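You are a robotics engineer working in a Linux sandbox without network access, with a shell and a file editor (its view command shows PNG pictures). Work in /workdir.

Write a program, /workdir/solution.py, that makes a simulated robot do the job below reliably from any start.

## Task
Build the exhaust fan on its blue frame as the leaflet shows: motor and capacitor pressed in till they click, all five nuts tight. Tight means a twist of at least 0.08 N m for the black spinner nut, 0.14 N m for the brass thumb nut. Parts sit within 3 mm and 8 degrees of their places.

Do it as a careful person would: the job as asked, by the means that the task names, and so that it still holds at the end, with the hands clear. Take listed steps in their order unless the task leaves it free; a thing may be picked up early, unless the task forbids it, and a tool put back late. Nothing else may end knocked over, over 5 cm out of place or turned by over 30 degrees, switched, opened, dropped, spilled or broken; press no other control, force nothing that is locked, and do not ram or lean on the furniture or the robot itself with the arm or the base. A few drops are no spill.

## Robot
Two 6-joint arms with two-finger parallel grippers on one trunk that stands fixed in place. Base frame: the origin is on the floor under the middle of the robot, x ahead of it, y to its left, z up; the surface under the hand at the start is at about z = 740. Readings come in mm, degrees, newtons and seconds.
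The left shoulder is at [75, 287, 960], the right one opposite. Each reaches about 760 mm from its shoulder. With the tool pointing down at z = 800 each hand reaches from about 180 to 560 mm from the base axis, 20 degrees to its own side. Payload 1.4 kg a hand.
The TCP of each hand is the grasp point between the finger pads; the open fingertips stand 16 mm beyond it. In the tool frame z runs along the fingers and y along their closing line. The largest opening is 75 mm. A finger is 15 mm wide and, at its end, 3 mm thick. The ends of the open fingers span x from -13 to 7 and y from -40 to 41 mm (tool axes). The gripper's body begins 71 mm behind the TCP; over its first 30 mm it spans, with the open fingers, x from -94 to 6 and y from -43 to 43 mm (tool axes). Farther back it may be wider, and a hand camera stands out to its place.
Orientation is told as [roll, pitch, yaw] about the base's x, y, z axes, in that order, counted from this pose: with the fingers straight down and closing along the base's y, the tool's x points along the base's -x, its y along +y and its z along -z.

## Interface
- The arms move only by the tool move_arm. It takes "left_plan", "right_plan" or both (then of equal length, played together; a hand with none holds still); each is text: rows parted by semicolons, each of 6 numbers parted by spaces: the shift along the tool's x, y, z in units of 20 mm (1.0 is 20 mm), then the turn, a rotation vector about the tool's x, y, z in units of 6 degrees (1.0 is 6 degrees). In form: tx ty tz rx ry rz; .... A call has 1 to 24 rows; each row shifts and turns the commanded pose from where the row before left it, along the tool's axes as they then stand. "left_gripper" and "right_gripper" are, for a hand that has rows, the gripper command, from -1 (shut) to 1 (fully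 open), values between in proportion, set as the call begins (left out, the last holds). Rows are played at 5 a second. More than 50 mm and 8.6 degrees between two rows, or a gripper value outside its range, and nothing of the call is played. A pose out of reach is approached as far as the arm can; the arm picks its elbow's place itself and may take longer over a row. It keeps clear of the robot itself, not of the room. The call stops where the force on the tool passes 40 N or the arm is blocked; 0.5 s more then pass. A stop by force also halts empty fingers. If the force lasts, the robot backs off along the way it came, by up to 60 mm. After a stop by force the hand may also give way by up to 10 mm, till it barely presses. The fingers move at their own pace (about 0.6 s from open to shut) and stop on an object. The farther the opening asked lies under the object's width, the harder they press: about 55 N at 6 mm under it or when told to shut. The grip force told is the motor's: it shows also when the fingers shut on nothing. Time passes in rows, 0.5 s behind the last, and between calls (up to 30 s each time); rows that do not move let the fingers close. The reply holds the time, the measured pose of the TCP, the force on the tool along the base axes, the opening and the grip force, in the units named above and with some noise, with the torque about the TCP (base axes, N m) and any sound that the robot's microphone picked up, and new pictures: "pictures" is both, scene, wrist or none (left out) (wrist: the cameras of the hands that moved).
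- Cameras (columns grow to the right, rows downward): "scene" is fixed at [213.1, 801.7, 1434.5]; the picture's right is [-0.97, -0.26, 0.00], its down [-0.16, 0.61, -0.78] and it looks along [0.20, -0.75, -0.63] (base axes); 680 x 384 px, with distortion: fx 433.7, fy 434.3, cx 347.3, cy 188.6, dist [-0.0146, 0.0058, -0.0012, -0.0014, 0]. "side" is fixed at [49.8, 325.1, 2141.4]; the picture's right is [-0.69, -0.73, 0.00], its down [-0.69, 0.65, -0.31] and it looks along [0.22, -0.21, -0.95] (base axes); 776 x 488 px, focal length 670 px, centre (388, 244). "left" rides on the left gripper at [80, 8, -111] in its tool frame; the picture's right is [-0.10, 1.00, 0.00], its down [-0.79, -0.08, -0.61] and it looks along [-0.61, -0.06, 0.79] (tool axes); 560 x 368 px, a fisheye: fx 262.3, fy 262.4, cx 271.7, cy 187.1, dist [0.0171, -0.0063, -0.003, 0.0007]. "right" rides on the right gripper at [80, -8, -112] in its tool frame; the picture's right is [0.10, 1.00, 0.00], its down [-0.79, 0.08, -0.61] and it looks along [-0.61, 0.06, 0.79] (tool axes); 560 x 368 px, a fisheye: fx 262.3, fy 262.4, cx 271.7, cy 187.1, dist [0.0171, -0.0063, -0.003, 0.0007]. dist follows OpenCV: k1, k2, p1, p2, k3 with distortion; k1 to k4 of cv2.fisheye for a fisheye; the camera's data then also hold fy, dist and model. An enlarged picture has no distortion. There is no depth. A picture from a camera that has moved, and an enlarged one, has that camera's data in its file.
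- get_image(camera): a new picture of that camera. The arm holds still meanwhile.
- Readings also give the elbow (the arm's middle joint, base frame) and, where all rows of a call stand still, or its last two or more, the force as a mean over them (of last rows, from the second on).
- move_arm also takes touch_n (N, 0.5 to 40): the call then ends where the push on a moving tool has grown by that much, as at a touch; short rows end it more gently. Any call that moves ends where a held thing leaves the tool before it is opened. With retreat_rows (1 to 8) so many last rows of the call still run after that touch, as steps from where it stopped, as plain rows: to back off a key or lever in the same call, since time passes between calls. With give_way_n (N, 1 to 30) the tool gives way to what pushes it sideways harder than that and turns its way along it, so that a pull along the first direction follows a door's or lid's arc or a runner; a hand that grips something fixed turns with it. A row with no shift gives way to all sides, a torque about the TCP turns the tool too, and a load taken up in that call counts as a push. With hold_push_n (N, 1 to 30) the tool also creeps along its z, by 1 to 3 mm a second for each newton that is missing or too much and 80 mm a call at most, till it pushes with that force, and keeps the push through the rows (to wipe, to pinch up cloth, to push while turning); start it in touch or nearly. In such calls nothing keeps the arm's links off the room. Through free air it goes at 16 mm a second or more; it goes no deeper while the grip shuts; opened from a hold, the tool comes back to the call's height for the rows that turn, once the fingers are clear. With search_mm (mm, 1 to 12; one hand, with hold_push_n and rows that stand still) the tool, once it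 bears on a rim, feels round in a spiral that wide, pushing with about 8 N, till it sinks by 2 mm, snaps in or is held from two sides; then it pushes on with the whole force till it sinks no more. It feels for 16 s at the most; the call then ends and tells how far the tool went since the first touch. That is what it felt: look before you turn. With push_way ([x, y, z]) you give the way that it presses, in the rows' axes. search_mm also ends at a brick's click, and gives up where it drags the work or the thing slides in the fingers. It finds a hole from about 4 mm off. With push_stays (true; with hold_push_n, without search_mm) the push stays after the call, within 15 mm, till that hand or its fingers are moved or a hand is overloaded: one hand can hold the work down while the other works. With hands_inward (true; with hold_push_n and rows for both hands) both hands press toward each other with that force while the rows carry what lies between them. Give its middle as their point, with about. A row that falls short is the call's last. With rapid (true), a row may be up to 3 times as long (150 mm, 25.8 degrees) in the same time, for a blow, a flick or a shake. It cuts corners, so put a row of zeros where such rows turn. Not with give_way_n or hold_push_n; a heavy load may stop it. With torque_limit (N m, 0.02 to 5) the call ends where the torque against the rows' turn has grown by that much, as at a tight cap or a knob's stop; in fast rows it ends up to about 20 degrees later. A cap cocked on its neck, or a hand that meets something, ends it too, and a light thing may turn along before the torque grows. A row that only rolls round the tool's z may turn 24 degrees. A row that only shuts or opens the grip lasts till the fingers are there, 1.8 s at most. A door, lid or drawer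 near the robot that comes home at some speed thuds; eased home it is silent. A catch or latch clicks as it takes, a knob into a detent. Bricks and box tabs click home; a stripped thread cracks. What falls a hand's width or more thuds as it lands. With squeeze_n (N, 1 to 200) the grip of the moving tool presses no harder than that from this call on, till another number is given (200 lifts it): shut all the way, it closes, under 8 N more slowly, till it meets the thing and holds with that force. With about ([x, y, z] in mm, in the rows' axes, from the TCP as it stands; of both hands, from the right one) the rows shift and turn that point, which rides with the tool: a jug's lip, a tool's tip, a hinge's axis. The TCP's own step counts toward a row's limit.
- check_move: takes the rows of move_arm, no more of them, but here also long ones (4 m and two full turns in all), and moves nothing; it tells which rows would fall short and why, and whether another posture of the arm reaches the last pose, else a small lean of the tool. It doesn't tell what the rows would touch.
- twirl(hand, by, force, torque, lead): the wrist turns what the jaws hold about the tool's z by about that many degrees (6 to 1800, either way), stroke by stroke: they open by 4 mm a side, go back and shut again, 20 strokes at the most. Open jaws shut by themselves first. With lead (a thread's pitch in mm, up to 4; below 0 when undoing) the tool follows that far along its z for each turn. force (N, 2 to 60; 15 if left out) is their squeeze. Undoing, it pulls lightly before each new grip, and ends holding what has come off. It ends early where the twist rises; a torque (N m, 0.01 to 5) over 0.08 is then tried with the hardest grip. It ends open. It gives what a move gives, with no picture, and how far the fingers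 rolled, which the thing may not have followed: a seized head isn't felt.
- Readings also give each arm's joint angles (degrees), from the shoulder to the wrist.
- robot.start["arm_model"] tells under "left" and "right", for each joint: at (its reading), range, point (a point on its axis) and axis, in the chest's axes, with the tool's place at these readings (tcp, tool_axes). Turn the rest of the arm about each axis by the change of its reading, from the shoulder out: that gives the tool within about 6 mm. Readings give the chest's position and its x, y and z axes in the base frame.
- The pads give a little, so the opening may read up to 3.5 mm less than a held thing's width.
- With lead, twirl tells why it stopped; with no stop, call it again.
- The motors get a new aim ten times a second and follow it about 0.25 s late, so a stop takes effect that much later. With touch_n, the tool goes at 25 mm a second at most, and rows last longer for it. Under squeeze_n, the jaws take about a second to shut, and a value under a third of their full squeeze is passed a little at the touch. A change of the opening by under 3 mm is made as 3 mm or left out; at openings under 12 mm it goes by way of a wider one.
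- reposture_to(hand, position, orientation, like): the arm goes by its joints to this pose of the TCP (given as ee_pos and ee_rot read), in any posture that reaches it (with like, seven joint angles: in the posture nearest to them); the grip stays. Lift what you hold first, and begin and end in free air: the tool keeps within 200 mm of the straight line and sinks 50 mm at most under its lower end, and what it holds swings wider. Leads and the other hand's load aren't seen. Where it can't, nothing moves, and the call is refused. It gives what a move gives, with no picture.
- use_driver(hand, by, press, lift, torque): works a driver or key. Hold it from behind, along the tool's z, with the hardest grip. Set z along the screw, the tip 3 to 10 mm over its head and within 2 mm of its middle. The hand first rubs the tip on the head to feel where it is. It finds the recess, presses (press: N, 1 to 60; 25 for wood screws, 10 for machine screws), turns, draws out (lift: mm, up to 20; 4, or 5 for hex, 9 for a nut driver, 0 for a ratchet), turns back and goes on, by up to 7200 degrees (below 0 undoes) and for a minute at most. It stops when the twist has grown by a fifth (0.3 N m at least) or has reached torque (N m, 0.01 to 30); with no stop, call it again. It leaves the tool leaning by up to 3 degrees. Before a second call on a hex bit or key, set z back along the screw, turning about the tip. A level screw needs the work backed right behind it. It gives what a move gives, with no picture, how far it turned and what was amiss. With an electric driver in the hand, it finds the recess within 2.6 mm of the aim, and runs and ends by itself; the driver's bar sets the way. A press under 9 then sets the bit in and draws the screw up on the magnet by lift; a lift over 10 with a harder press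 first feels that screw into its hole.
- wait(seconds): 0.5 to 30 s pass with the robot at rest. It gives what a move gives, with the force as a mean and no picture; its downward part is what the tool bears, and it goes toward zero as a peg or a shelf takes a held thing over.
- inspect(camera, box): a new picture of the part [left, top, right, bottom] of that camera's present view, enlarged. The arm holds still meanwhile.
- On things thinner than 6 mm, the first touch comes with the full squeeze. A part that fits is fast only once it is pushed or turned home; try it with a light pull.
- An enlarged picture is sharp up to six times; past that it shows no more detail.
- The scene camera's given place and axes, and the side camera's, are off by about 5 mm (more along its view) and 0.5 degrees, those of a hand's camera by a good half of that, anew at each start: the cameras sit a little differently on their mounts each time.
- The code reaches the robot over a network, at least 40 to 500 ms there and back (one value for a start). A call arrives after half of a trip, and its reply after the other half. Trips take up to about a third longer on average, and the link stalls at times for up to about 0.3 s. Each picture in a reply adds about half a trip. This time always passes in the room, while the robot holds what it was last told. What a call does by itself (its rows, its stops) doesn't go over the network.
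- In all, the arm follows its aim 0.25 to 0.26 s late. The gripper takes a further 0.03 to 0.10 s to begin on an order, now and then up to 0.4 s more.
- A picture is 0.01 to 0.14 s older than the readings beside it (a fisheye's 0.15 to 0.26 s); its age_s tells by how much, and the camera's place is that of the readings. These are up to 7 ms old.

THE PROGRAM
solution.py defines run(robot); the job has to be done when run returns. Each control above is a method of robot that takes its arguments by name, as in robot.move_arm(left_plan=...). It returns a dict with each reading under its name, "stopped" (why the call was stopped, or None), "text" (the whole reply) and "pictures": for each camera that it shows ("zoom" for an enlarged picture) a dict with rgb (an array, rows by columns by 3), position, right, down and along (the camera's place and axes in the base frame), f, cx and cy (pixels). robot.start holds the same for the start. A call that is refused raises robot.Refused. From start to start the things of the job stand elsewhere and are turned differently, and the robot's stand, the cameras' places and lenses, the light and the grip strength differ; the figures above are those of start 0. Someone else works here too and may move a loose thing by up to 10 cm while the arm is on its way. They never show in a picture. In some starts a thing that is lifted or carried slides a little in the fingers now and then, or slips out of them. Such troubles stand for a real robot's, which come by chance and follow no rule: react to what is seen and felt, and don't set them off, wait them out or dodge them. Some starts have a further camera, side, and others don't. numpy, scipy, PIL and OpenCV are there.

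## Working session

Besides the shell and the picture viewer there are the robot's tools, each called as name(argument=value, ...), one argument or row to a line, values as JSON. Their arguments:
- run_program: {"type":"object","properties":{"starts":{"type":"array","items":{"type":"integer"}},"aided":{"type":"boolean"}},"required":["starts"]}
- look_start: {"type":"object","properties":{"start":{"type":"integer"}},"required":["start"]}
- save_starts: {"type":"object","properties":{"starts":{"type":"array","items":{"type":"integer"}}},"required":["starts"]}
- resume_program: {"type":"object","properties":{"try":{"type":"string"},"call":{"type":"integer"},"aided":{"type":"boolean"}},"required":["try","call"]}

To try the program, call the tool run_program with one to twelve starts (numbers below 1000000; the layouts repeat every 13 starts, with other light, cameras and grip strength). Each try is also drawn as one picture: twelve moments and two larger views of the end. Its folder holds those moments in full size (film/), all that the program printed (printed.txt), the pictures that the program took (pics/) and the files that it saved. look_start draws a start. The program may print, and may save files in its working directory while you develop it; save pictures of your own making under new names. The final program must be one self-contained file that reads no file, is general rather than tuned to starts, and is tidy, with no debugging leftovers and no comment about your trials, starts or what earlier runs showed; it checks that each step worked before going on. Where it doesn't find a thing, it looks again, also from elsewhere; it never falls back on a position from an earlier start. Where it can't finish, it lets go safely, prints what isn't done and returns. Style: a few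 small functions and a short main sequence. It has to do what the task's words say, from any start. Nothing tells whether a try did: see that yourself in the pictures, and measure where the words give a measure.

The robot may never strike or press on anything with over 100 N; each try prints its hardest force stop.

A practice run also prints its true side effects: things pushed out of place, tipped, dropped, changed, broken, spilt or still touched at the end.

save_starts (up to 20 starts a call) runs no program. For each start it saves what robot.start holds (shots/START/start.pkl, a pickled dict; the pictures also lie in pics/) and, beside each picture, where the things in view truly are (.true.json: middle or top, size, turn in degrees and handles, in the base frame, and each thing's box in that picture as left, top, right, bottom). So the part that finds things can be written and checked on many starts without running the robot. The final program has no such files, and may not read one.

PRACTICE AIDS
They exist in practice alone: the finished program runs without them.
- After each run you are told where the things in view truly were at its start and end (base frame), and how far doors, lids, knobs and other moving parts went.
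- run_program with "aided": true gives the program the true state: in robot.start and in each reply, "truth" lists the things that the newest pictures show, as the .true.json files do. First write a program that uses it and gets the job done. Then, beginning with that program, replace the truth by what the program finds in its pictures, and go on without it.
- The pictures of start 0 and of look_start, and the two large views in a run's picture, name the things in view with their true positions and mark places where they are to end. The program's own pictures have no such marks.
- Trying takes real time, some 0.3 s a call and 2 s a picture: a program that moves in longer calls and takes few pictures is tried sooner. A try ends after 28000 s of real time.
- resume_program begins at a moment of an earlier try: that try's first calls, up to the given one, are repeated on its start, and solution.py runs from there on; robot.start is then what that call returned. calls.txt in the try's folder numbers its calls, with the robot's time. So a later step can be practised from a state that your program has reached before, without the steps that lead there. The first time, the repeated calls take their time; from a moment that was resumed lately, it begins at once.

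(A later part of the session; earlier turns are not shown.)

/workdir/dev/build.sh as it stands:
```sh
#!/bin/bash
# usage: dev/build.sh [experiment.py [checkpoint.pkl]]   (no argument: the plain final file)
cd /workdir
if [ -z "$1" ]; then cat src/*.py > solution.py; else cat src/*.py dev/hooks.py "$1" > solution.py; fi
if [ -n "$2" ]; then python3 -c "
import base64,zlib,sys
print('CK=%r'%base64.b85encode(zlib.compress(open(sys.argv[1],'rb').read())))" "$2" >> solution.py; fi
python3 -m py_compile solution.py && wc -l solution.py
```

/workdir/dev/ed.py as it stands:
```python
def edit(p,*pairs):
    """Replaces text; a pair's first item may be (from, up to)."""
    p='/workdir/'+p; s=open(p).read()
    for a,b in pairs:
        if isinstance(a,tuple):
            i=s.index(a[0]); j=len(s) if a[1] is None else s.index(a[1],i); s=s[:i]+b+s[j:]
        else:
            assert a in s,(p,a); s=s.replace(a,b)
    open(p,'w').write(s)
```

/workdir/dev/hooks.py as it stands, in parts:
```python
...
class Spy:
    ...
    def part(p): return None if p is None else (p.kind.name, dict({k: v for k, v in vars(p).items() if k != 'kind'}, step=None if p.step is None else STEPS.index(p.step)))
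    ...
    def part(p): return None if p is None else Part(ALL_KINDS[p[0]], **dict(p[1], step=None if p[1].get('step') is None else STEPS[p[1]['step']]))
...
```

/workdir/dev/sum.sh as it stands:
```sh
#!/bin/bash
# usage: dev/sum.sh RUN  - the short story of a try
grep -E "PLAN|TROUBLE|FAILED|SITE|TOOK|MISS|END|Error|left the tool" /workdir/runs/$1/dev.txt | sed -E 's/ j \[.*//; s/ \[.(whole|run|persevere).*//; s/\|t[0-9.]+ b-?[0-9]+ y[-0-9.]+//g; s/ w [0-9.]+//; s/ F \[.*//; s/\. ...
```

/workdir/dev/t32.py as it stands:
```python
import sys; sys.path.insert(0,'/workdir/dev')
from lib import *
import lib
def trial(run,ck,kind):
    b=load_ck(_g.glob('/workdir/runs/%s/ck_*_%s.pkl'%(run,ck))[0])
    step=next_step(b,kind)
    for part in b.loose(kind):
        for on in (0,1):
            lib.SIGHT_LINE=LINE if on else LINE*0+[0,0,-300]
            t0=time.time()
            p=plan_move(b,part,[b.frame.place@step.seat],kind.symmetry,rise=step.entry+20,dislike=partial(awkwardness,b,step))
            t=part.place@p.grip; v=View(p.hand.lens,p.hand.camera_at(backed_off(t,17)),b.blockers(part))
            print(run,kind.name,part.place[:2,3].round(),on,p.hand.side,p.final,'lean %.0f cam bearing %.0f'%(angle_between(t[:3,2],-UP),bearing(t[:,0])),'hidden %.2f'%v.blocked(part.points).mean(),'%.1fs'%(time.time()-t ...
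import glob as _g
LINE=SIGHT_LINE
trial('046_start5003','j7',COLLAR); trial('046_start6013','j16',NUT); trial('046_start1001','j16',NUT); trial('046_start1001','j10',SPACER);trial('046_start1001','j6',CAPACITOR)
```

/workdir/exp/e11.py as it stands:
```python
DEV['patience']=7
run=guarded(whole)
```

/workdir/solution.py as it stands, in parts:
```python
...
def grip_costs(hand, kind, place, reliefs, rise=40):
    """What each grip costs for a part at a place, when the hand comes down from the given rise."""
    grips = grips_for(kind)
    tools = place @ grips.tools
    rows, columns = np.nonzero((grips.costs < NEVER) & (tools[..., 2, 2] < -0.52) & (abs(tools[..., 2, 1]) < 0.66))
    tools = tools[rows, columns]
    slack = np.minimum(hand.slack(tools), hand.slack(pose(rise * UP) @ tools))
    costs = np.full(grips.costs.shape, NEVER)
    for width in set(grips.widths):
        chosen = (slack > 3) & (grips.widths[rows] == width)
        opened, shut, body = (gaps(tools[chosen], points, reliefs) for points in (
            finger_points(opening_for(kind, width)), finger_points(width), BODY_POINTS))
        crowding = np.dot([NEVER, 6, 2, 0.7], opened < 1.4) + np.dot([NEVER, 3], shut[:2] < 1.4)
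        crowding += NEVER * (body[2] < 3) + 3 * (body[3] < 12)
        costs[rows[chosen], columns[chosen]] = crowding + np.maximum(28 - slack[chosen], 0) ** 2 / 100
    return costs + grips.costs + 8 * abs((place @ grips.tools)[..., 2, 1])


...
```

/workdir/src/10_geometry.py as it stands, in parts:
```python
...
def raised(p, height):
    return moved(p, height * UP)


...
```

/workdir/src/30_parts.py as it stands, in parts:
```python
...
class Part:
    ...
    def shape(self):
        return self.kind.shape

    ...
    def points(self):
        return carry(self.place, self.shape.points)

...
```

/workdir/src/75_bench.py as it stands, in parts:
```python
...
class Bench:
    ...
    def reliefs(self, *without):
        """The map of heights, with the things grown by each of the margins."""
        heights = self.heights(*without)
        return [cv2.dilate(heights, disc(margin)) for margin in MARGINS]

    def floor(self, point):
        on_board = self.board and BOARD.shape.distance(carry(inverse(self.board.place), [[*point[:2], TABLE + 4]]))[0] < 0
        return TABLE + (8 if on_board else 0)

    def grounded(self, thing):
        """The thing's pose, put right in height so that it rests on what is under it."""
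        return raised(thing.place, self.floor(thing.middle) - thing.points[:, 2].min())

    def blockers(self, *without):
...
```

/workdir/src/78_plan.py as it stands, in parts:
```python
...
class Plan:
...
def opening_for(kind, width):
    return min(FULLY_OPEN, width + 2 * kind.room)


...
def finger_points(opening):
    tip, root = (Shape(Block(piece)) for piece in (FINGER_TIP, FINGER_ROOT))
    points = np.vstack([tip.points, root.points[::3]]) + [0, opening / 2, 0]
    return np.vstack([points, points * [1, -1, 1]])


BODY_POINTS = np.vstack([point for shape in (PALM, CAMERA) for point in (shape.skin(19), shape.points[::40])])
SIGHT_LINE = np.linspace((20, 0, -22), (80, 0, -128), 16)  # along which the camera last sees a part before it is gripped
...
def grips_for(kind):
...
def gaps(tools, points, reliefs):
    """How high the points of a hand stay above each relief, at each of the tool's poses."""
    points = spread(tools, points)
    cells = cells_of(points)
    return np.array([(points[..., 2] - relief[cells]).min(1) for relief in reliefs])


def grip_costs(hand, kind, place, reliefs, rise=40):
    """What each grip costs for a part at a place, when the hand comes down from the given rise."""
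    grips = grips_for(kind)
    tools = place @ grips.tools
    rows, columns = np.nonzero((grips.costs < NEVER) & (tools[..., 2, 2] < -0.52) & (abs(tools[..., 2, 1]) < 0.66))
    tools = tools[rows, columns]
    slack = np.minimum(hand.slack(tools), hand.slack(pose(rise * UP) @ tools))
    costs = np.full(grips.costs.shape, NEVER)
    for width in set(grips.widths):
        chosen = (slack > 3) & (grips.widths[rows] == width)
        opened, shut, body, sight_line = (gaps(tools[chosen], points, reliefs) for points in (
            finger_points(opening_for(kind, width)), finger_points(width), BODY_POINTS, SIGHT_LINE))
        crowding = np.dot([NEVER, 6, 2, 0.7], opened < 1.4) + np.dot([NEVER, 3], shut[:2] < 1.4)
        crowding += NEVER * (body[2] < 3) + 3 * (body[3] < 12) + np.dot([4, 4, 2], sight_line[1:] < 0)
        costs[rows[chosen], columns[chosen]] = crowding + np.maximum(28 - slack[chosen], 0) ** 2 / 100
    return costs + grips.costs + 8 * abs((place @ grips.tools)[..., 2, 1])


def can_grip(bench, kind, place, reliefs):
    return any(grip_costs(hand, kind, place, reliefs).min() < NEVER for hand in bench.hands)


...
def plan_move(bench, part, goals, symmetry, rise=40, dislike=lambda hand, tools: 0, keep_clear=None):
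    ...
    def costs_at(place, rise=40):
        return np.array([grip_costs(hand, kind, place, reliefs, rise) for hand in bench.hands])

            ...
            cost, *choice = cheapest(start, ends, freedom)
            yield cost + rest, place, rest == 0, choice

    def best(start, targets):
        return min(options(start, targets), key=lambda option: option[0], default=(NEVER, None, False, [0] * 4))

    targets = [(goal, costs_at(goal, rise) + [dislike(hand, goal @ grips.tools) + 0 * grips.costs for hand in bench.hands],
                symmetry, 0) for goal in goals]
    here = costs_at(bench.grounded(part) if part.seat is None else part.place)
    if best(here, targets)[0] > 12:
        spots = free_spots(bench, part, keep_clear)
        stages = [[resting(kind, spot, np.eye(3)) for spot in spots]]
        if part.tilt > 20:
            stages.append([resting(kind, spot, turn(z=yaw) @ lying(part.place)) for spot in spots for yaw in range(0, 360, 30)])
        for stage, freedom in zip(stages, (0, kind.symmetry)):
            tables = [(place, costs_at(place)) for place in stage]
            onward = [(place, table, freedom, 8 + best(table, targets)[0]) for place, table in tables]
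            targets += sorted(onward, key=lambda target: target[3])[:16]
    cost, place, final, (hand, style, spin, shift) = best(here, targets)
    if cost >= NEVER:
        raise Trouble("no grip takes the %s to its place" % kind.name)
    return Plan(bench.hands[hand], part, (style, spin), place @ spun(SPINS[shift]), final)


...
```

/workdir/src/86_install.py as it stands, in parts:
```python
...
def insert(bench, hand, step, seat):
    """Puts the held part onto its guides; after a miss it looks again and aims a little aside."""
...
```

```bash
cd /workdir && python3 - <<'E'
import sys
sys.path.insert(0,'/workdir/dev')
from ed import edit
edit('src/78_plan.py',
("""        opened, shut, body, sight_line = (gaps(tools[chosen], points, reliefs) for points in (
            finger_points(opening_for(kind, width)), finger_points(width), BODY_POINTS, SIGHT_LINE))
""","""        opened, shut, body = (gaps(tools[chosen], points, reliefs) for points in (
            finger_points(opening_for(kind, width)), finger_points(width), BODY_POINTS))
"""),
(""" + 3 * (body[3] < 12) + np.dot([4, 4, 2], sight_line[1:] < 0)
""",""" + 3 * (body[3] < 12)
"""),
("""def can_grip(""","""def blindness(kind, place, reliefs):
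    \"\"\"Costs for the grips whose camera cannot see past the things round a part that is to be picked up.\"\"\"
    tools = place @ grips_for(kind).tools
    return np.dot([4, 4, 2], gaps(tools.reshape(-1, 4, 4), SIGHT_LINE, reliefs[1:]) < 0).reshape(tools.shape[:2])


def can_grip("""),
("""    here = costs_at(bench.grounded(part) if part.seat is None else part.place)
""","""    here = costs_at(bench.grounded(part)) + blindness(kind, part.place, reliefs)
"""),
("""            onward = [(place, table, freedom, 8 + best(table, targets)[0]) for place, table in tables]
""","""            onward = [(place, table, freedom, 8 + best(table + blindness(kind, place, reliefs), targets)[0])
                      for place, table in tables]
"""))
edit('src/75_bench.py',
("""        return raised(thing.place, self.floor(thing.middle) - thing.points[:, 2].min())
""","""        on_fan = thing.seat is not None
        return raised(thing.place, 0 if on_fan else self.floor(thing.middle) - thing.points[:, 2].min())
"""))
E
grep -n "grounded" src/*.py | cut -c1-150; python3 dev/t32.py 2>&1 | head -12
```

```text
src/75_bench.py:77:    def grounded(self, thing):
src/78_plan.py:173:    here = costs_at(bench.grounded(part)) + blindness(kind, part.place, reliefs)
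src/78_plan.py:195:    goal = min([bench.grounded(part)] + goals, key=lambda goal: grip_costs(plan.hand, part.kind, goal, reliefs)[plan.choice])
src/82_handle.py:19:            found = examine(thing.kind, view, [raised(bench.grounded(thing), height)], reach)
src/82_handle.py:146:    return can_grip(bench, part.kind, bench.grounded(part), bench.reliefs(part))
src/82_handle.py:205:            if covers(site, part.points, 12).any() or not stays_in_reach(part.kind, bench.grounded(part)):
046_start5003 collar [249. -35.] 0 left True lean 0 cam bearing 100 hidden 0.69 0.9s
046_start5003 collar [249. -35.] 1 left True lean 0 cam bearing 130 hidden 0.00 0.3s
046_start6013 thumb nut [440. -71.] 0 right False lean 0 cam bearing 160 hidden 1.00 1.4s
046_start6013 thumb nut [440. -71.] 1 right False lean 45 cam bearing -60 hidden 0.00 1.3s
046_start6013 thumb nut [ 543. -284.] 0 right False lean 0 cam bearing -80 hidden 0.00 1.3s
046_start6013 thumb nut [ 543. -284.] 1 right False lean 0 cam bearing -80 hidden 0.00 1.3s
046_start6013 thumb nut [ 472. -142.] 0 right False lean 0 cam bearing 130 hidden 0.00 1.5s
046_start6013 thumb nut [ 472. -142.] 1 right False lean 0 cam bearing 130 hidden 0.00 1.5s
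046_start6013 thumb nut [ 230. -219.] 0 right False lean 25 cam bearing 180 hidden 0.00 1.5s
046_start6013 thumb nut [ 230. -219.] 1 right False lean 25 cam bearing 180 hidden 0.00 1.5s
046_start1001 thumb nut [ 488. -204.] 0 right True lean 0 cam bearing 130 hidden 0.00 0.3s
046_start1001 thumb nut [ 488. -204.] 1 right True lean 0 cam bearing 130 hidden 0.00 0.3s
```

```bash
cd /workdir; dev/build.sh exp/e11.py
```

```text
2342 solution.py
```

run_program(
  starts=[1301,2746,3995,5219,6807,8030,9357,10555],
  aided=false,
)

```text
start 1301: the program ran to its end; ended at 2221 s after 1196 calls; force stops 0; side effects: none; picture: runs/047_start1301/film.png
truly, at the start (base frame, mm): blue exhaust fan frame middle [456.0, 104.0, 791.0], turned -89.0 degrees; yellow shaft collar middle [309.0, 26.0, 746.0], turned 176.0 degrees; small red rotor middle [286.0, 117.0, 755.0], turned -6.0 degrees; cream duct ring middle [307.0, 321.0, 756.0], turned -90.0 degrees; small black guard middle [508.0, 404.0, 759.0], turned -166.0 degrees; long spacer middle [351.0, -54.0, 786.0], turned 92.0 degrees; long spacer middle [352.0, -104.0, 786.0], turned 92.0 degrees; long spacer middle [354.0, -154.0, 786.0], turned 92.0 degrees; long spacer middle [356.0, -204.0, 786.0], turned 92.0 degrees; small grey motor middle [540.0, 236.0, 762.0], turned -67.0 degrees; small round capacitor middle [556.0, -179.0, 750.0], turned -55.0 degrees; black spinner nut middle [472.0, -207.0, 749.0], turned -49.0 degrees; brass thumb nut middle [434.0, -47.0, 747.0], turned -143.0 degrees; brass thumb nut middle [584.0, 146.0, 747.0], turned 83.0 degrees; brass thumb nut middle [482.0, -99.0, 747.0], turned -166.0 degrees; brass thumb nut middle [631.0, -108.0, 747.0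], turned -42.0 degrees
truly, at the end (base frame, mm): blue exhaust fan frame middle [311.0, 75.0, 791.0], turned 1.0 degrees; yellow shaft collar middle [311.0, 75.0, 791.0], turned -113.0 degrees; small red rotor middle [312.0, 77.0, 812.0], turned -6.0 degrees; cream duct ring middle [311.0, 75.0, 808.0], turned -89.0 degrees; small black guard middle [311.0, 76.0, 844.0], turned 90.0 degrees; long spacer middle [378.0, 10.0, 784.0], turned 114.0 degrees; long spacer middle [377.0, 142.0, 784.0], turned 80.0 degrees; long spacer middle [246.0, 9.0, 784.0], turned 92.0 degrees; long spacer middle [245.0, 141.0, 784.0], turned 103.0 degrees; small grey motor middle [311.0, 70.0, 792.0], turned 1.0 degrees; small round capacitor middle [364.0, 76.0, 766.0], turned -24.0 degrees; black spinner nut middle [311.0, 75.0, 836.0], turned 142.0 degrees; brass thumb nut middle [378.0, 10.0, 835.0], turned 1.0 degrees; brass thumb nut middle [246.0, 9.0, 835.0], turned -84.0 degrees; brass thumb nut middle [377.0, 142.0, 835.0], turned 91.0 degrees; brass thumb nut middle [245.0, 141.0, 835.0], turned -169.0 degrees
The fan is built.
['#731 the left arm was stopped on its way: stopped in ro']

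start 2746: the program ran to its end; ended at 2428 s after 1185 calls; force stops 0; side effects: none; picture: runs/047_start2746/film.png
truly, at the start (base frame, mm): blue exhaust fan frame middle [468.0, 115.0, 791.0], turned -90.0 degrees; yellow shaft collar middle [469.0, -168.0, 746.0], turned 163.0 degrees; small red rotor middle [296.0, 157.0, 755.0], turned -65.0 degrees; cream duct ring middle [310.0, 338.0, 756.0], turned -99.0 degrees; small black guard middle [527.0, 354.0, 759.0], turned -175.0 degrees; long spacer middle [373.0, -67.0, 786.0], turned 91.0 degrees; long spacer middle [374.0, -117.0, 786.0], turned 91.0 degrees; long spacer middle [374.0, -167.0, 786.0], turned 91.0 degrees; long spacer middle [375.0, -217.0, 786.0], turned 91.0 degrees; small grey motor middle [481.0, -29.0, 762.0], turned 104.0 degrees; small round capacitor middle [595.0, 199.0, 750.0], turned -161.0 degrees; black spinner nut middle [605.0, -60.0, 749.0], turned -4.0 degrees; brass thumb nut middle [302.0, 39.0, 747.0], turned -55.0 degrees; brass thumb nut middle [533.0, -140.0, 747.0], turned -49.0 degrees; brass thumb nut middle [263.0, -59.0, 755.0], turned -179.0 degrees; brass thumb nut middle [460.0, -124.0, 747.0], turned 1.0 degrees
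truly, at the end (base frame, mm): blue exhaust fan frame middle [326.0, 65.0, 791.0], turned 1.0 degrees; yellow shaft collar middle [326.0, 65.0, 791.0], turned -134.0 degrees; small red rotor middle [328.0, 64.0, 812.0], turned -76.0 degrees; cream duct ring middle [326.0, 65.0, 808.0], turned -89.0 degrees; small black guard middle [326.0, 64.0, 844.0], turned -179.0 degrees; long spacer middle [393.0, 0.0, 784.0], turned 131.0 degrees; long spacer middle [391.0, 132.0, 784.0], turned 65.0 degrees; long spacer middle [261.0, -2.0, 784.0], turned 61.0 degrees; long spacer middle [259.0, 129.0, 784.0], turned 85.0 degrees; small grey motor middle [326.0, 60.0, 792.0], turned 1.0 degrees; small round capacitor middle [379.0, 66.0, 766.0], turned 2.0 degrees; black spinner nut middle [326.0, 65.0, 836.0], turned -54.0 degrees; brass thumb nut middle [259.0, 130.0, 835.0], turned -3.0 degrees; brass thumb nut middle [261.0, -2.0, 835.0], turned 162.0 degrees; brass thumb nut middle [393.0, 0.0, 835.0], turned -81.0 degrees; brass thumb nut middle [391.0, 132.0, 835.0], turned -158.0 degrees
The fan is built.
[]

start 3995: the program ran to its end; ended at 2099 s after 1269 calls; force stops 0; side effects: none; picture: runs/047_start3995/film.png
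truly, at the start (base frame, mm): blue exhaust fan frame middle [521.0, -34.0, 791.0], turned -91.0 degrees; yellow shaft collar middle [265.0, -224.0, 746.0], turned -147.0 degrees; small red rotor middle [334.0, -19.0, 755.0], turned -22.0 degrees; cream duct ring middle [392.0, 157.0, 756.0], turned -94.0 degrees; small black guard middle [598.0, 176.0, 759.0], turned -1.0 degrees; long spacer middle [418.0, -185.0, 786.0], turned 90.0 degrees; long spacer middle [418.0, -235.0, 786.0], turned 90.0 degrees; long spacer middle [418.0, -285.0, 786.0], turned 90.0 degrees; long spacer middle [418.0, -335.0, 786.0], turned 90.0 degrees; small grey motor middle [520.0, -200.0, 762.0], turned -42.0 degrees; small round capacitor middle [694.0, -295.0, 750.0], turned -148.0 degrees; black spinner nut middle [638.0, -165.0, 749.0], turned 99.0 degrees; brass thumb nut middle [499.0, -354.0, 747.0], turned -90.0 degrees; brass thumb nut middle [565.0, -284.0, 747.0], turned 91.0 degrees; brass thumb nut middle [285.0, -176.0, 751.0], turned -87.0 degrees; brass thumb nut middle [456.0, -283.0, 750.0], turned 138.0 degrees
truly, at the end (base frame, mm): blue exhaust fan frame middle [363.0, -30.0, 791.0], turned -113.0 degrees; yellow shaft collar middle [363.0, -30.0, 791.0], turned -48.0 degrees; small red rotor middle [362.0, -30.0, 812.0], turned 128.0 degrees; cream duct ring middle [363.0, -30.0, 809.0], turned -112.0 degrees; small black guard middle [363.0, -30.0, 845.0], turned -112.0 degrees; long spacer middle [450.0, 5.0, 784.0], turned -166.0 degrees; long spacer middle [399.0, -116.0, 784.0], turned 99.0 degrees; long spacer middle [328.0, 56.0, 784.0], turned 57.0 degrees; long spacer middle [277.0, -65.0, 784.0], turned -141.0 degrees; small grey motor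 middle [359.0, -28.0, 792.0], turned -114.0 degrees; small round capacitor middle [343.0, -79.0, 766.0], turned 136.0 degrees; black spinner nut middle [363.0, -30.0, 836.0], turned -42.0 degrees; brass thumb nut middle [499.0, -354.0, 747.0], turned -90.0 degrees; brass thumb nut middle [565.0, -284.0, 747.0], turned 91.0 degrees; brass thumb nut middle [278.0, -161.0, 752.0], turned -86.0 degrees; brass thumb nut middle [456.0, -283.0, 750.0], turned 138.0 degrees
Stopped, because no grip takes the thumb nut to its place. Not done: thumb nut, thumb nut, thumb nut, thumb nut.
['#104 the rotor is not where it was', '#946 no grip takes the thumb nut to its place', '#1021 no grip takes the thumb nut to its place', '#1095 no grip takes the thumb nut to its place', '#1129 no grip takes the thumb nut to its place', '#1163 no grip takes the thumb nut to its place', '#1237 no grip takes the thumb nut to its place', '#1267 no grip takes the thumb nut to its place']

start 5219: the program ran to its end; ended at 3029 s after 1830 calls; force stops 0; side effects: xf nut on the floor; picture: runs/047_start5219/film.png
truly, at the start (base frame, mm): blue exhaust fan frame middle [560.0, 69.0, 791.0], turned -77.0 degrees; yellow shaft collar middle [297.0, -76.0, 754.0], turned -176.0 degrees; small red rotor middle [354.0, 50.0, 755.0], turned -151.0 degrees; cream duct ring middle [346.0, 373.0, 756.0], turned 124.0 degrees; small black guard middle [589.0, 363.0, 759.0], turned -134.0 degrees; long spacer middle [405.0, -74.0, 786.0], turned 88.0 degrees; long spacer middle [403.0, -124.0, 786.0], turned 88.0 degrees; long spacer middle [401.0, -174.0, 786.0], turned 88.0 degrees; long spacer middle [400.0, -224.0, 786.0], turned 88.0 degrees; small grey motor middle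 [642.0, -226.0, 762.0], turned -103.0 degrees; small round capacitor middle [468.0, -266.0, 750.0], turned 100.0 degrees; black spinner nut middle [574.0, -317.0, 749.0], turned 63.0 degrees; brass thumb nut middle [522.0, -254.0, 747.0], turned 19.0 degrees; brass thumb nut middle [631.0, -117.0, 747.0], turned -53.0 degrees; brass thumb nut middle [503.0, -194.0, 747.0], turned -9.0 degrees; brass thumb nut middle [310.0, -286.0, 747.0], turned 56.0 degrees
truly, at the end (base frame, mm): blue exhaust fan frame middle [323.0, 79.0, 791.0], turned -103.0 degrees; yellow shaft collar middle [323.0, 79.0, 791.0], turned -113.0 degrees; small red rotor middle [321.0, 80.0, 812.0], turned 114.0 degrees; cream duct ring middle [323.0, 80.0, 808.0], turned 167.0 degrees; small black guard middle [323.0, 79.0, 844.0], turned 168.0 degrees; long spacer middle [373.0, 1.0, 784.0], turned 134.0 degrees; long spacer middle [402.0, 129.0, 784.0], turned 64.0 degrees; long spacer middle [244.0, 30.0, 784.0], turned 83.0 degrees; long spacer middle [273.0, 158.0, 784.0], turned 85.0 degrees; small grey motor middle [318.0, 80.0, 792.0], turned -103.0 degrees; small round capacitor middle [311.0, 27.0, 766.0], turned -46.0 degrees; black spinner nut middle [323.0, 79.0, 836.0], turned 129.0 degrees; brass thumb nut middle [759.0, 1265.0, 12.0], turned 80.0 degrees; brass thumb nut middle [402.0, 129.0, 835.0], turned -136.0 degrees; brass thumb nut middle [373.0, 0.0, 835.0], turned 66.0 degrees; brass thumb nut middle [244.0, 29.0, 835.0], turned -159.0 degrees
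Stopped, because no thumb nut was found. Not done: thumb nut.
['#401 the motor has swung in the fingers', '#1258 the thumb nut did not stay where it was put', '#1353 no thumb nut was found', '#1448 no thumb nut was found', '#1543 no thumb nut was found', '#1638 no thumb nut was found', '#1733 no thumb nut was found', '#1828 no thumb nut was found']

start 6807: the program ran to its end; ended at 1840 s after 1029 calls; force stops 0; side effects: none; picture: runs/047_start6807/film.png
truly, at the start (base frame, mm): blue exhaust fan frame middle [462.0, 103.0, 791.0], turned -96.0 degrees; yellow shaft collar middle [289.0, 14.0, 746.0], turned 103.0 degrees; small red rotor middle [282.0, 164.0, 755.0], turned 60.0 degrees; cream duct ring middle [312.0, 366.0, 756.0], turned -90.0 degrees; small black guard middle [528.0, 327.0, 759.0], turned -45.0 degrees; long spacer middle [368.0, -35.0, 786.0], turned 90.0 degrees; long spacer middle [368.0, -85.0, 786.0], turned 90.0 degrees; long spacer middle [368.0, -135.0, 786.0], turned 90.0 degrees; long spacer middle [368.0, -185.0, 786.0], turned 90.0 degrees; small grey motor middle [476.0, -65.0, 762.0], turned -86.0 degrees; small round capacitor middle [599.0, 41.0, 750.0], turned -64.0 degrees; black spinner nut middle [324.0, -60.0, 757.0], turned 137.0 degrees; brass thumb nut middle [478.0, -193.0, 747.0], turned 94.0 degrees; brass thumb nut middle [384.0, -265.0, 747.0], turned 55.0 degrees; brass thumb nut middle [243.0, 16.0, 747.0], turned 50.0 degrees; brass thumb nut middle [649.0, -188.0, 747.0], turned -97.0 degrees
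truly, at the end (base frame, mm): blue exhaust fan frame middle [325.0, 129.0, 791.0], turned 0.0 degrees; yellow shaft collar middle [324.0, 129.0, 791.0], turned -98.0 degrees; small red rotor middle [326.0, 131.0, 812.0], turned -11.0 degrees; cream duct ring middle [324.0, 129.0, 808.0], turned -90.0 degrees; small black guard middle [324.0, 130.0, 844.0], turned -90.0 degrees; long spacer middle [390.0, 63.0, 784.0], turned 170.0 degrees; long spacer middle [392.0, 195.0, 784.0], turned 50.0 degrees; long spacer middle [258.0, 63.0, 784.0], turned 179.0 degrees; long spacer middle [258.0, 195.0, 784.0], turned 69.0 degrees; small grey motor middle [325.0, 124.0, 792.0], turned 0.0 degrees; small round capacitor middle [378.0, 129.0, 766.0], turned -11.0 degrees; black spinner nut middle [325.0, 129.0, 836.0], turned -44.0 degrees; brass thumb nut middle [391.0, 195.0, 835.0], turned 88.0 degrees; brass thumb nut middle [258.0, 64.0, 835.0], turned -38.0 degrees; brass thumb nut middle [390.0, 63.0, 835.0], turned 172.0 degrees; brass thumb nut middle [259.0, 196.0, 835.0], turned 5.0 degrees
The fan is built.
[]

start 8030: the program ran to its end; ended at 2319 s after 1240 calls; force stops 0; side effects: none; picture: runs/047_start8030/film.png
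truly, at the start (base frame, mm): blue exhaust fan frame middle [503.0, 143.0, 791.0], turned -81.0 degrees; yellow shaft collar middle [462.0, -62.0, 746.0], turned -167.0 degrees; small red rotor middle [314.0, 130.0, 755.0], turned 102.0 degrees; cream duct ring middle [326.0, 343.0, 756.0], turned 81.0 degrees; small black guard middle [550.0, 386.0, 759.0], turned -120.0 degrees; long spacer middle [368.0, -35.0, 786.0], turned 90.0 degrees; long spacer middle [368.0, -85.0, 786.0], turned 90.0 degrees; long spacer middle [368.0, -135.0, 786.0], turned 90.0 degrees; long spacer middle [368.0, -185.0, 786.0], turned 90.0 degrees; small grey motor middle [577.0, -34.0, 762.0], turned -151.0 degrees; small round capacitor middle [532.0, -75.0, 750.0], turned -21.0 degrees; black spinner nut middle [410.0, -246.0, 749.0], turned -137.0 degrees; brass thumb nut middle [295.0, -138.0, 755.0], turned 8.0 degrees; brass thumb nut middle [499.0, -13.0, 747.0], turned -108.0 degrees; brass thumb nut middle [457.0, -123.0, 747.0], turned -177.0 degrees; brass thumb nut middle [235.0, -170.0, 747.0], turned -178.0 degrees
truly, at the end (base frame, mm): blue exhaust fan frame middle [310.0, 96.0, 791.0], turned 2.0 degrees; yellow shaft collar middle [310.0, 96.0, 791.0], turned -146.0 degrees; small red rotor middle [308.0, 96.0, 812.0], turned 109.0 degrees; cream duct ring middle [310.0, 97.0, 808.0], turned 91.0 degrees; small black guard middle [310.0, 97.0, 844.0], turned -178.0 degrees; long spacer middle [377.0, 32.0, 784.0], turned 159.0 degrees; long spacer middle [374.0, 164.0, 784.0], turned 70.0 degrees; long spacer middle [245.0, 29.0, 784.0], turned 141.0 degrees; long spacer middle [242.0, 161.0, 784.0], turned 59.0 degrees; small grey motor middle [310.0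, 91.0, 792.0], turned 2.0 degrees; small round capacitor middle [363.0, 98.0, 766.0], turned 124.0 degrees; black spinner nut middle [310.0, 96.0, 836.0], turned -106.0 degrees; brass thumb nut middle [374.0, 164.0, 835.0], turned -161.0 degrees; brass thumb nut middle [378.0, 32.0, 835.0], turned 93.0 degrees; brass thumb nut middle [246.0, 29.0, 835.0], turned -148.0 degrees; brass thumb nut middle [242.0, 160.0, 835.0], turned 26.0 degrees
The fan is built.
['#339 the capacitor is not where it was', '#507 the capacitor does not go in']

start 9357: the program ran to its end; ended at 2270 s after 1260 calls; force stops 0; side effects: none; picture: runs/047_start9357/film.png
truly, at the start (base frame, mm): blue exhaust fan frame middle [447.0, 184.0, 791.0], turned 4.0 degrees; yellow shaft collar middle [267.0, 264.0, 746.0], turned -94.0 degrees; small red rotor middle [237.0, 156.0, 755.0], turned 112.0 degrees; cream duct ring middle [322.0, 415.0, 756.0], turned -17.0 degrees; small black guard middle [520.0, 365.0, 759.0], turned -95.0 degrees; long spacer middle [382.0, 22.0, 786.0], turned 88.0 degrees; long spacer middle [381.0, -28.0, 786.0], turned 88.0 degrees; long spacer middle [379.0, -78.0, 786.0], turned 88.0 degrees; long spacer middle [378.0, -128.0, 786.0], turned 88.0 degrees; small grey motor middle [463.0, -58.0, 762.0], turned 151.0 degrees; small round capacitor middle [578.0, -94.0, 750.0], turned -124.0 degrees; black spinner nut middle [393.0, -225.0, 749.0], turned 43.0 degrees; brass thumb nut middle [318.0, 285.0, 747.0], turned -98.0 degrees; brass thumb nut middle [504.0, -179.0, 747.0], turned 57.0 degrees; brass thumb nut middle [262.0, -224.0, 747.0], turned -155.0 degrees; brass thumb nut middle [342.0, 30.0, 755.0], turned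 -104.0 degrees
truly, at the end (base frame, mm): blue exhaust fan frame middle [375.0, 161.0, 791.0], turned -5.0 degrees; yellow shaft collar middle [374.0, 161.0, 791.0], turned 103.0 degrees; small red rotor middle [375.0, 163.0, 812.0], turned 42.0 degrees; cream duct ring middle [374.0, 161.0, 808.0], turned -96.0 degrees; small black guard middle [374.0, 161.0, 844.0], turned -95.0 degrees; long spacer middle [434.0, 89.0, 784.0], turned 167.0 degrees; long spacer middle [447.0, 220.0, 784.0], turned -31.0 degrees; long spacer middle [302.0, 102.0, 784.0], turned 101.0 degrees; long spacer middle [315.0, 233.0, 784.0], turned 151.0 degrees; small grey motor middle [374.0, 156.0, 792.0], turned -5.0 degrees; small round capacitor middle [427.0, 156.0, 766.0], turned -62.0 degrees; black spinner nut middle [375.0, 161.0, 836.0], turned -96.0 degrees; brass thumb nut middle [303.0, 102.0, 835.0], turned -170.0 degrees; brass thumb nut middle [447.0, 220.0, 835.0], turned 73.0 degrees; brass thumb nut middle [315.0, 233.0, 835.0], turned 176.0 degrees; brass thumb nut middle [434.0, 89.0, 835.0], turned -12.0 degrees
The fan is built.
['#735 the duct is not where it was', '#829 the left arm was stopped on its way: stopped in ro', '#1070 the thumb nut is not where it was']

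start 10555: the program ran to its end; ended at 2308 s after 1303 calls; force stops 0; side effects: none; picture: runs/047_start10555/film.png
truly, at the start (base frame, mm): blue exhaust fan frame middle [528.0, 42.0, 791.0], turned -86.0 degrees; yellow shaft collar middle [305.0, -217.0, 754.0], turned 20.0 degrees; small red rotor middle [330.0, 35.0, 755.0], turned 18.0 degrees; cream duct ring middle [374.0, 242.0, 756.0], turned -103.0 degrees; small black guard middle [580.0, 295.0, 759.0], turned 19.0 degrees; long spacer middle [418.0, -135.0, 786.0], turned 90.0 degrees; long spacer middle [418.0, -185.0, 786.0], turned 90.0 degrees; long spacer middle [418.0, -235.0, 786.0], turned 90.0 degrees; long spacer middle [418.0, -285.0, 786.0], turned 90.0 degrees; small grey motor middle [522.0, -166.0, 762.0], turned 152.0 degrees; small round capacitor middle [295.0, -69.0, 750.0], turned 4.0 degrees; black spinner nut middle [547.0, -278.0, 749.0], turned -174.0 degrees; brass thumb nut middle [346.0, -237.0, 755.0], turned 76.0 degrees; brass thumb nut middle [597.0, -76.0, 747.0], turned -142.0 degrees; brass thumb nut middle [722.0, -220.0, 747.0], turned 177.0 degrees; brass thumb nut middle [321.0, -365.0, 747.0], turned 51.0 degrees
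truly, at the end (base frame, mm): blue exhaust fan frame middle [351.0, -3.0, 791.0], turned 177.0 degrees; yellow shaft collar middle [350.0, -3.0, 791.0], turned 56.0 degrees; small red rotor middle [351.0, -2.0, 812.0], turned 30.0 degrees; cream duct ring middle [351.0, -3.0, 808.0], turned -93.0 degrees; small black guard middle [350.0, -3.0, 844.0], turned -93.0 degrees; long spacer middle [421.0, 59.0, 784.0], turned -16.0 degrees; long spacer middle [413.0, -73.0, 784.0], turned -171.0 degrees; long spacer middle [282.0, -66.0, 784.0], turned 80.0 degrees; long spacer middle [289.0, 66.0, 784.0], turned 63.0 degrees; small grey motor middle [351.0, 2.0, 792.0], turned 177.0 degrees; small round capacitor middle [298.0, -1.0, 766.0], turned -44.0 degrees; black spinner nut middle [351.0, -3.0, 836.0], turned -126.0 degrees; brass thumb nut middle [420.0, 59.0, 835.0], turned 18.0 degrees; brass thumb nut middle [413.0, -73.0, 835.0], turned -123.0 degrees; brass thumb nut middle [289.0, 66.0, 835.0], turned -113.0 degrees; brass thumb nut middle [281.0, -66.0, 835.0], turned 6.0 degrees
The fan is built.
['#569 the rotor is not where it was']
```

```bash
cd /workdir; dev/sum.sh 047_start3995 140 | head -50; grep -A16 "PARTS" runs/047_start3995/dev.txt | grep -E "PARTS|thumb|collar|board|frame" | cut -c1-120; awk '/JOB 16/{f=1} f{print}' runs/047_start3995/dev.txt | grep -E "examine thumb|TROUBLE" | sed -E 's/ \[.(whole|run|persevere).*persevere.,//' | cut -c1-170 | head -20
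```

```text
 177 #100 SITE [350 -30 740]
 177 #100 PLAN rotor right final [326 -9 740] -> [618 -366 740] lean 25 -> 25
 187 #104 TROUBLE the rotor is not where it was ['bring_frame', 'clear_site', 'put_aside', 'fetch', 'pick']
 356 #199 TOOK STOCK [517 -30 739] lacking []
 356 #199 SITE [350 -30 740]
 356 #199 PLAN rotor right final [372 -82 740] -> [618 -366 740] lean 25 -> 25
 392 #230 PLAN thumb nut right final [294 -170 751] -> [277 -155 751] lean 11 -> 6
 437 #258 PLAN frame right final [517 -30 739] -> [350 -30 740] lean 20 -> 20
 651 #386 PLAN motor right via [547 -148 765] -> [518 -60 765] lean 16 -> 16
 696 #413 PLAN motor right via [518 -59 764] -> [530 -178 740] lean 45 -> 45
 744 #439 PLAN motor right final [531 -179 739] -> [347 -27 745] lean 10 -> 10
 799 #476 PLAN capacitor right via [698 -296 750] -> [484 -136 750] lean 40 -> 20
 844 #506 PLAN capacitor left via [481 -134 750] -> [396 290 740] lean 50 -> 40
 899 #541 PLAN capacitor left final [396 289 741] -> [347 -78 745] lean 14 -> 15
 936 #567   LOWER MISS rel [-0  0 10] [-0 -0.   0. ]
 953 #583 PLAN collar right final [267 -215 740] -> [345 -30 784] lean 5 -> 5
1001 #616 PLAN rotor right final [615 -358 740] -> [348 -26 797] lean 15 -> 15
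1010 #621 PLAN rotor right final [620 -361 740] -> [348 -26 797] lean 20 -> 20
1053 #655 PLAN spinner nut right via [634 -146 740] -> [498 68 740] lean 35 -> 35
1095 #687 PLAN spinner nut left final [500 70 742] -> [346 -25 826] lean 0 -> 0
1256 #754 PLAN spacer right final [411 -178 748] -> [439 13 744] lean 20 -> 20
1308 #788 PLAN spacer right final [414 -228 748] -> [395 -107 744] lean 0 -> 1
1347 #819 PLAN spacer right final [416 -278 748] -> [317 61 746] lean 20 -> 20
1387 #849 PLAN spacer right final [417 -329 748] -> [272 -59 745] lean 5 -> 5
1429 #878 PLAN duct left final [376 170 740] -> [355 -21 791] lean 5 -> 5
1474 #914 PLAN guard left final [591 188 740] -> [355 -23 824] lean 20 -> 20
1515 #946 TROUBLE no grip takes the thumb nut to its place
1643 #1021 TOOK STOCK [356 -24 740] lacking []
1643 #1021 TROUBLE no grip takes the thumb nut to its place
1769 #1095 TOOK STOCK [355 -23 740] lacking []
1769 #1095 TROUBLE no grip takes the thumb nut to its place
1834 #1129 TOOK STOCK [356 -24 740] lacking []
1834 #1129 TROUBLE no grip takes the thumb nut to its place
1900 #1163 TOOK STOCK [355 -23 740] lacking []
1900 #1163 TROUBLE no grip takes the thumb nut to its place
2026 #1237 TOOK STOCK [355 -23 740] lacking []
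2026 #1237 TROUBLE no grip takes the thumb nut to its place
2085 #1267 TOOK STOCK [356 -24 740] lacking []
2085 #1267 TROUBLE no grip takes the thumb nut to its place
2085 #1267 FAILED thumb nut []
2099 #1269 END pics 391 real 2288 cpu 483
 177.7 #100 PARTS lacking [] 
      frame [516.2 -28.6 740.0|t0.0 b0 y-89.7] 
      thumb nut [497.8 -349.1 740.0|t0.1 b105 y-0.0] 
      thumb nut [561.2 -278.2 740.0|t0.0 b150 y-0.0] 
      collar [269.0 -218.8 740.0|t0.2 b116 y0.0] 
      thumb nut [445.4 -277.4 746.6|t58.8 b-3 y-13.1] 
      thumb nut [295.5 -169.6 751.3|t89.3 b-175 y127.6] 
 651.3 #386 PARTS lacking [] 
      frame [347.1 -27.4 740.0|t0.0 b0 y-89.6] 
      thumb nut [560.9 -273.3 740.0|t0.1 b155 y-0.0] 
      thumb nut [497.9 -344.7 740.0|t0.2 b108 y-0.0] 
      collar [267.8 -215.1 740.0|t0.1 b80 y0.0] 
      thumb nut [275.2 -156.1 751.7|t91.6 b-179 y21.6] 
      thumb nut [445.2 -275.2 745.4|t52.6 b3 y12.2] 
1515.8 #946 TROUBLE no grip takes the thumb nut to its place 'install', 'put_in', 'fetch', 'plan_move']
1557.7 #966   examine thumb nut mark 0.53 [267.0 -147.2 750.8|t89.7 b4 y60.4] 
1569.6 #971   examine thumb nut mark 0.99 [497.6 -343.7 741.4|t0.2 b123 y-0.0] 
1569.6 #972   examine thumb nut mark 1.00 [560.1 -272.6 741.7|t0.2 b135 y-0.0] 
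1569.6 #973   examine thumb nut mark 0.62 [446.7 -274.8 744.6|t58.6 b-3 y-13.0] 
1569.6 #974   examine thumb nut mark 0.52 [280.9 -158.1 752.1|t90.2 b-175 y42.7] 
1579.6 #978   examine thumb nut mark 0.57 [274.6 -155.3 751.2|t89.7 b-177 y124.5] 
1579.6 #979   examine thumb nut mark 0.73 [440.8 -273.0 743.9|t56.2 b4 y12.6] 
1623.8 #1006   examine thumb nut mark 0.58 [280.0 -155.8 754.0|t90.3 b-175 y54.9] 
1643.9 #1021 TROUBLE no grip takes the thumb nut to its place 'install', 'put_in', 'fetch', 'plan_move']
1683.2 #1041   examine thumb nut mark 0.53 [282.1 -154.2 751.2|t90.2 b-175 y73.9] 
1695.3 #1046   examine thumb nut mark 1.00 [497.1 -344.2 741.8|t0.2 b133 y-0.0] 
1695.3 #1047   examine thumb nut mark 0.56 [280.1 -158.8 752.0|t89.4 b-175 y125.1] 
1695.3 #1048   examine thumb nut mark 0.64 [446.2 -275.5 744.5|t58.7 b-3 y-13.0] 
1695.3 #1049   examine thumb nut mark 1.00 [559.4 -273.0 742.2|t0.2 b132 y-0.0] 
1705.7 #1053   examine thumb nut mark 0.58 [274.4 -154.8 751.2|t89.7 b-177 y126.2] 
1748.7 #1080   examine thumb nut mark 0.59 [279.7 -156.0 754.0|t90.4 b-175 y45.7] 
1769.2 #1095 TROUBLE no grip takes the thumb nut to its place 'install', 'put_in', 'fetch', 'plan_move']
1808.4 #1115   examine thumb nut mark 0.67 [281.7 -154.6 750.7|t89.5 b-175 y129.8] 
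1820.4 #1120   examine thumb nut mark 0.99 [497.0 -344.3 741.8|t0.2 b135 y-0.0] 
```

```bash
cd /workdir && awk '/JOB 19/{f=1} f{print}' runs/047_start5219/dev.txt | sed -E 's/ \[.(whole|run|persevere).*persevere.,//' | cut -c1-220 | head -24; ls runs/047_start5219 | grep -E "^o12[2-6]"| tr '\n' ' '
```

```text
2122.3 #1228 JOB 19 thumb nut
2122.3 #1228 PLAN thumb nut right via [508.4 -264.4 740.0|t0.1 b23 y0.0] -> [236.0 -106.0 740.0|t0.0 b0 y-130.0] w 22.5 lean 5 -> 5 j [ 13.  57.  71.  51.  -5. -66.] [ 36.  21. 137.  19.   5.  88.]
2134.3 #1233   examine thumb nut mark 0.79 [512.1 -264.0 738.4|t0.1 b48 y0.0] moved [ 3.7  0.4 -1.6 -0.  -0.   0. ]
2137.5 #1237   examine thumb nut mark 0.78 [512.1 -264.3 737.1|t0.5 b73 y0.1] moved [-0.  -0.3 -2.9 -0.4  0.1  0.1]
2141.2 #1241   sink 4 left [-0.01  0.97 -0.66 -0.13  0.12  0.21]
2144.8 #1244   picked thumb nut width 21.4 force [-0.6 -0.4 -4.1] held [-1.88 -0.   19.83] nominal [-0.92 -0.   19.26]
2153.5 #1248   load share 0.75 held [-2.04  0.21 20.36] [-3.72 -3.45 79.72] width 21.4
2157.2 #1252   sink 4 left [-0.71 -0.35 -1.21 -0.19  0.17 -0.25]
2163.5 #1258   examine thumb nut mark 0.02 [238.2 -105.0 740.0|t0.0 b-15 y-130.0] moved [2.2 1.  0.  0.  0.  0. ]
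2163.5 #1258   examine thumb nut mark 0.03 [226.7 -105.7 734.9|t0.0 b43 y-130.0] moved [-9.3  0.3 -0.1 -0.   0.  -0. ]
2163.5 #1258   examine thumb nut mark 0.03 [236.7 -105.8 745.1|t0.0 b114 y-130.0] moved [ 0.7  0.2  0.1 -0.  -0.   0. ]
2163.5 #1258 TROUBLE the thumb nut did not stay where it was put 'install', 'put_in', 'fetch', 'set_down']
2174.3 #1263   frame share 1.00 moved [ 0.7 -2.3  0.3  0.   0.  -0.4] [321.3 75.6 740.3|t0.0 b-81 y-103.5] []
2174.3 #1264   frame share 1.00 moved [ 0.4  0.   0.   0.1 -0.  -0.1] [321.7 75.6 740.3|t0.1 b-91 y-103.6] []
2308.4 #1353 TOOK STOCK [321.7 75.6 740.3|t0.1 b-91 y-103.6] lacking ['thumb nut']
2308.4 #1353 TROUBLE no thumb nut was found 'install', 'put_in']
2318.5 #1358   frame share 1.00 moved [-0.6  0.2  0.3  0.   0.   0.2] [321.0 75.8 740.3|t0.0 b-53 y-103.4] []
2318.5 #1359   frame share 1.00 moved [ 0.2 -0.3  0.   0.1  0.  -0.3] [321.2 75.6 740.3|t0.1 b-65 y-103.7] []
2452.0 #1448 TOOK STOCK [321.2 75.6 740.3|t0.1 b-65 y-103.7] lacking ['thumb nut']
2452.0 #1448 TROUBLE no thumb nut was found 'install', 'put_in']
2462.2 #1453   frame share 0.99 moved [0.3 0.7 0.2 0.  0.  0.5] [321.6 76.3 740.2|t0.0 b-28 y-103.2] []
2462.2 #1454   frame share 1.00 moved [ 0.2  0.   0.1  0.1  0.  -0.1] [321.7 76.3 740.3|t0.1 b-67 y-103.4] []
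2596.8 #1543 TOOK STOCK [321.7 76.3 740.3|t0.1 b-67 y-103.4] lacking ['thumb nut']
2596.8 #1543 TROUBLE no thumb nut was found 'install', 'put_in']
o1228_frame0.jpg o1233_thumb.jpg o1237_thumb.jpg o1248_load.jpg o1258_thumb.jpg o1263_frame0.jpg o1264_frame0.jpg 
```

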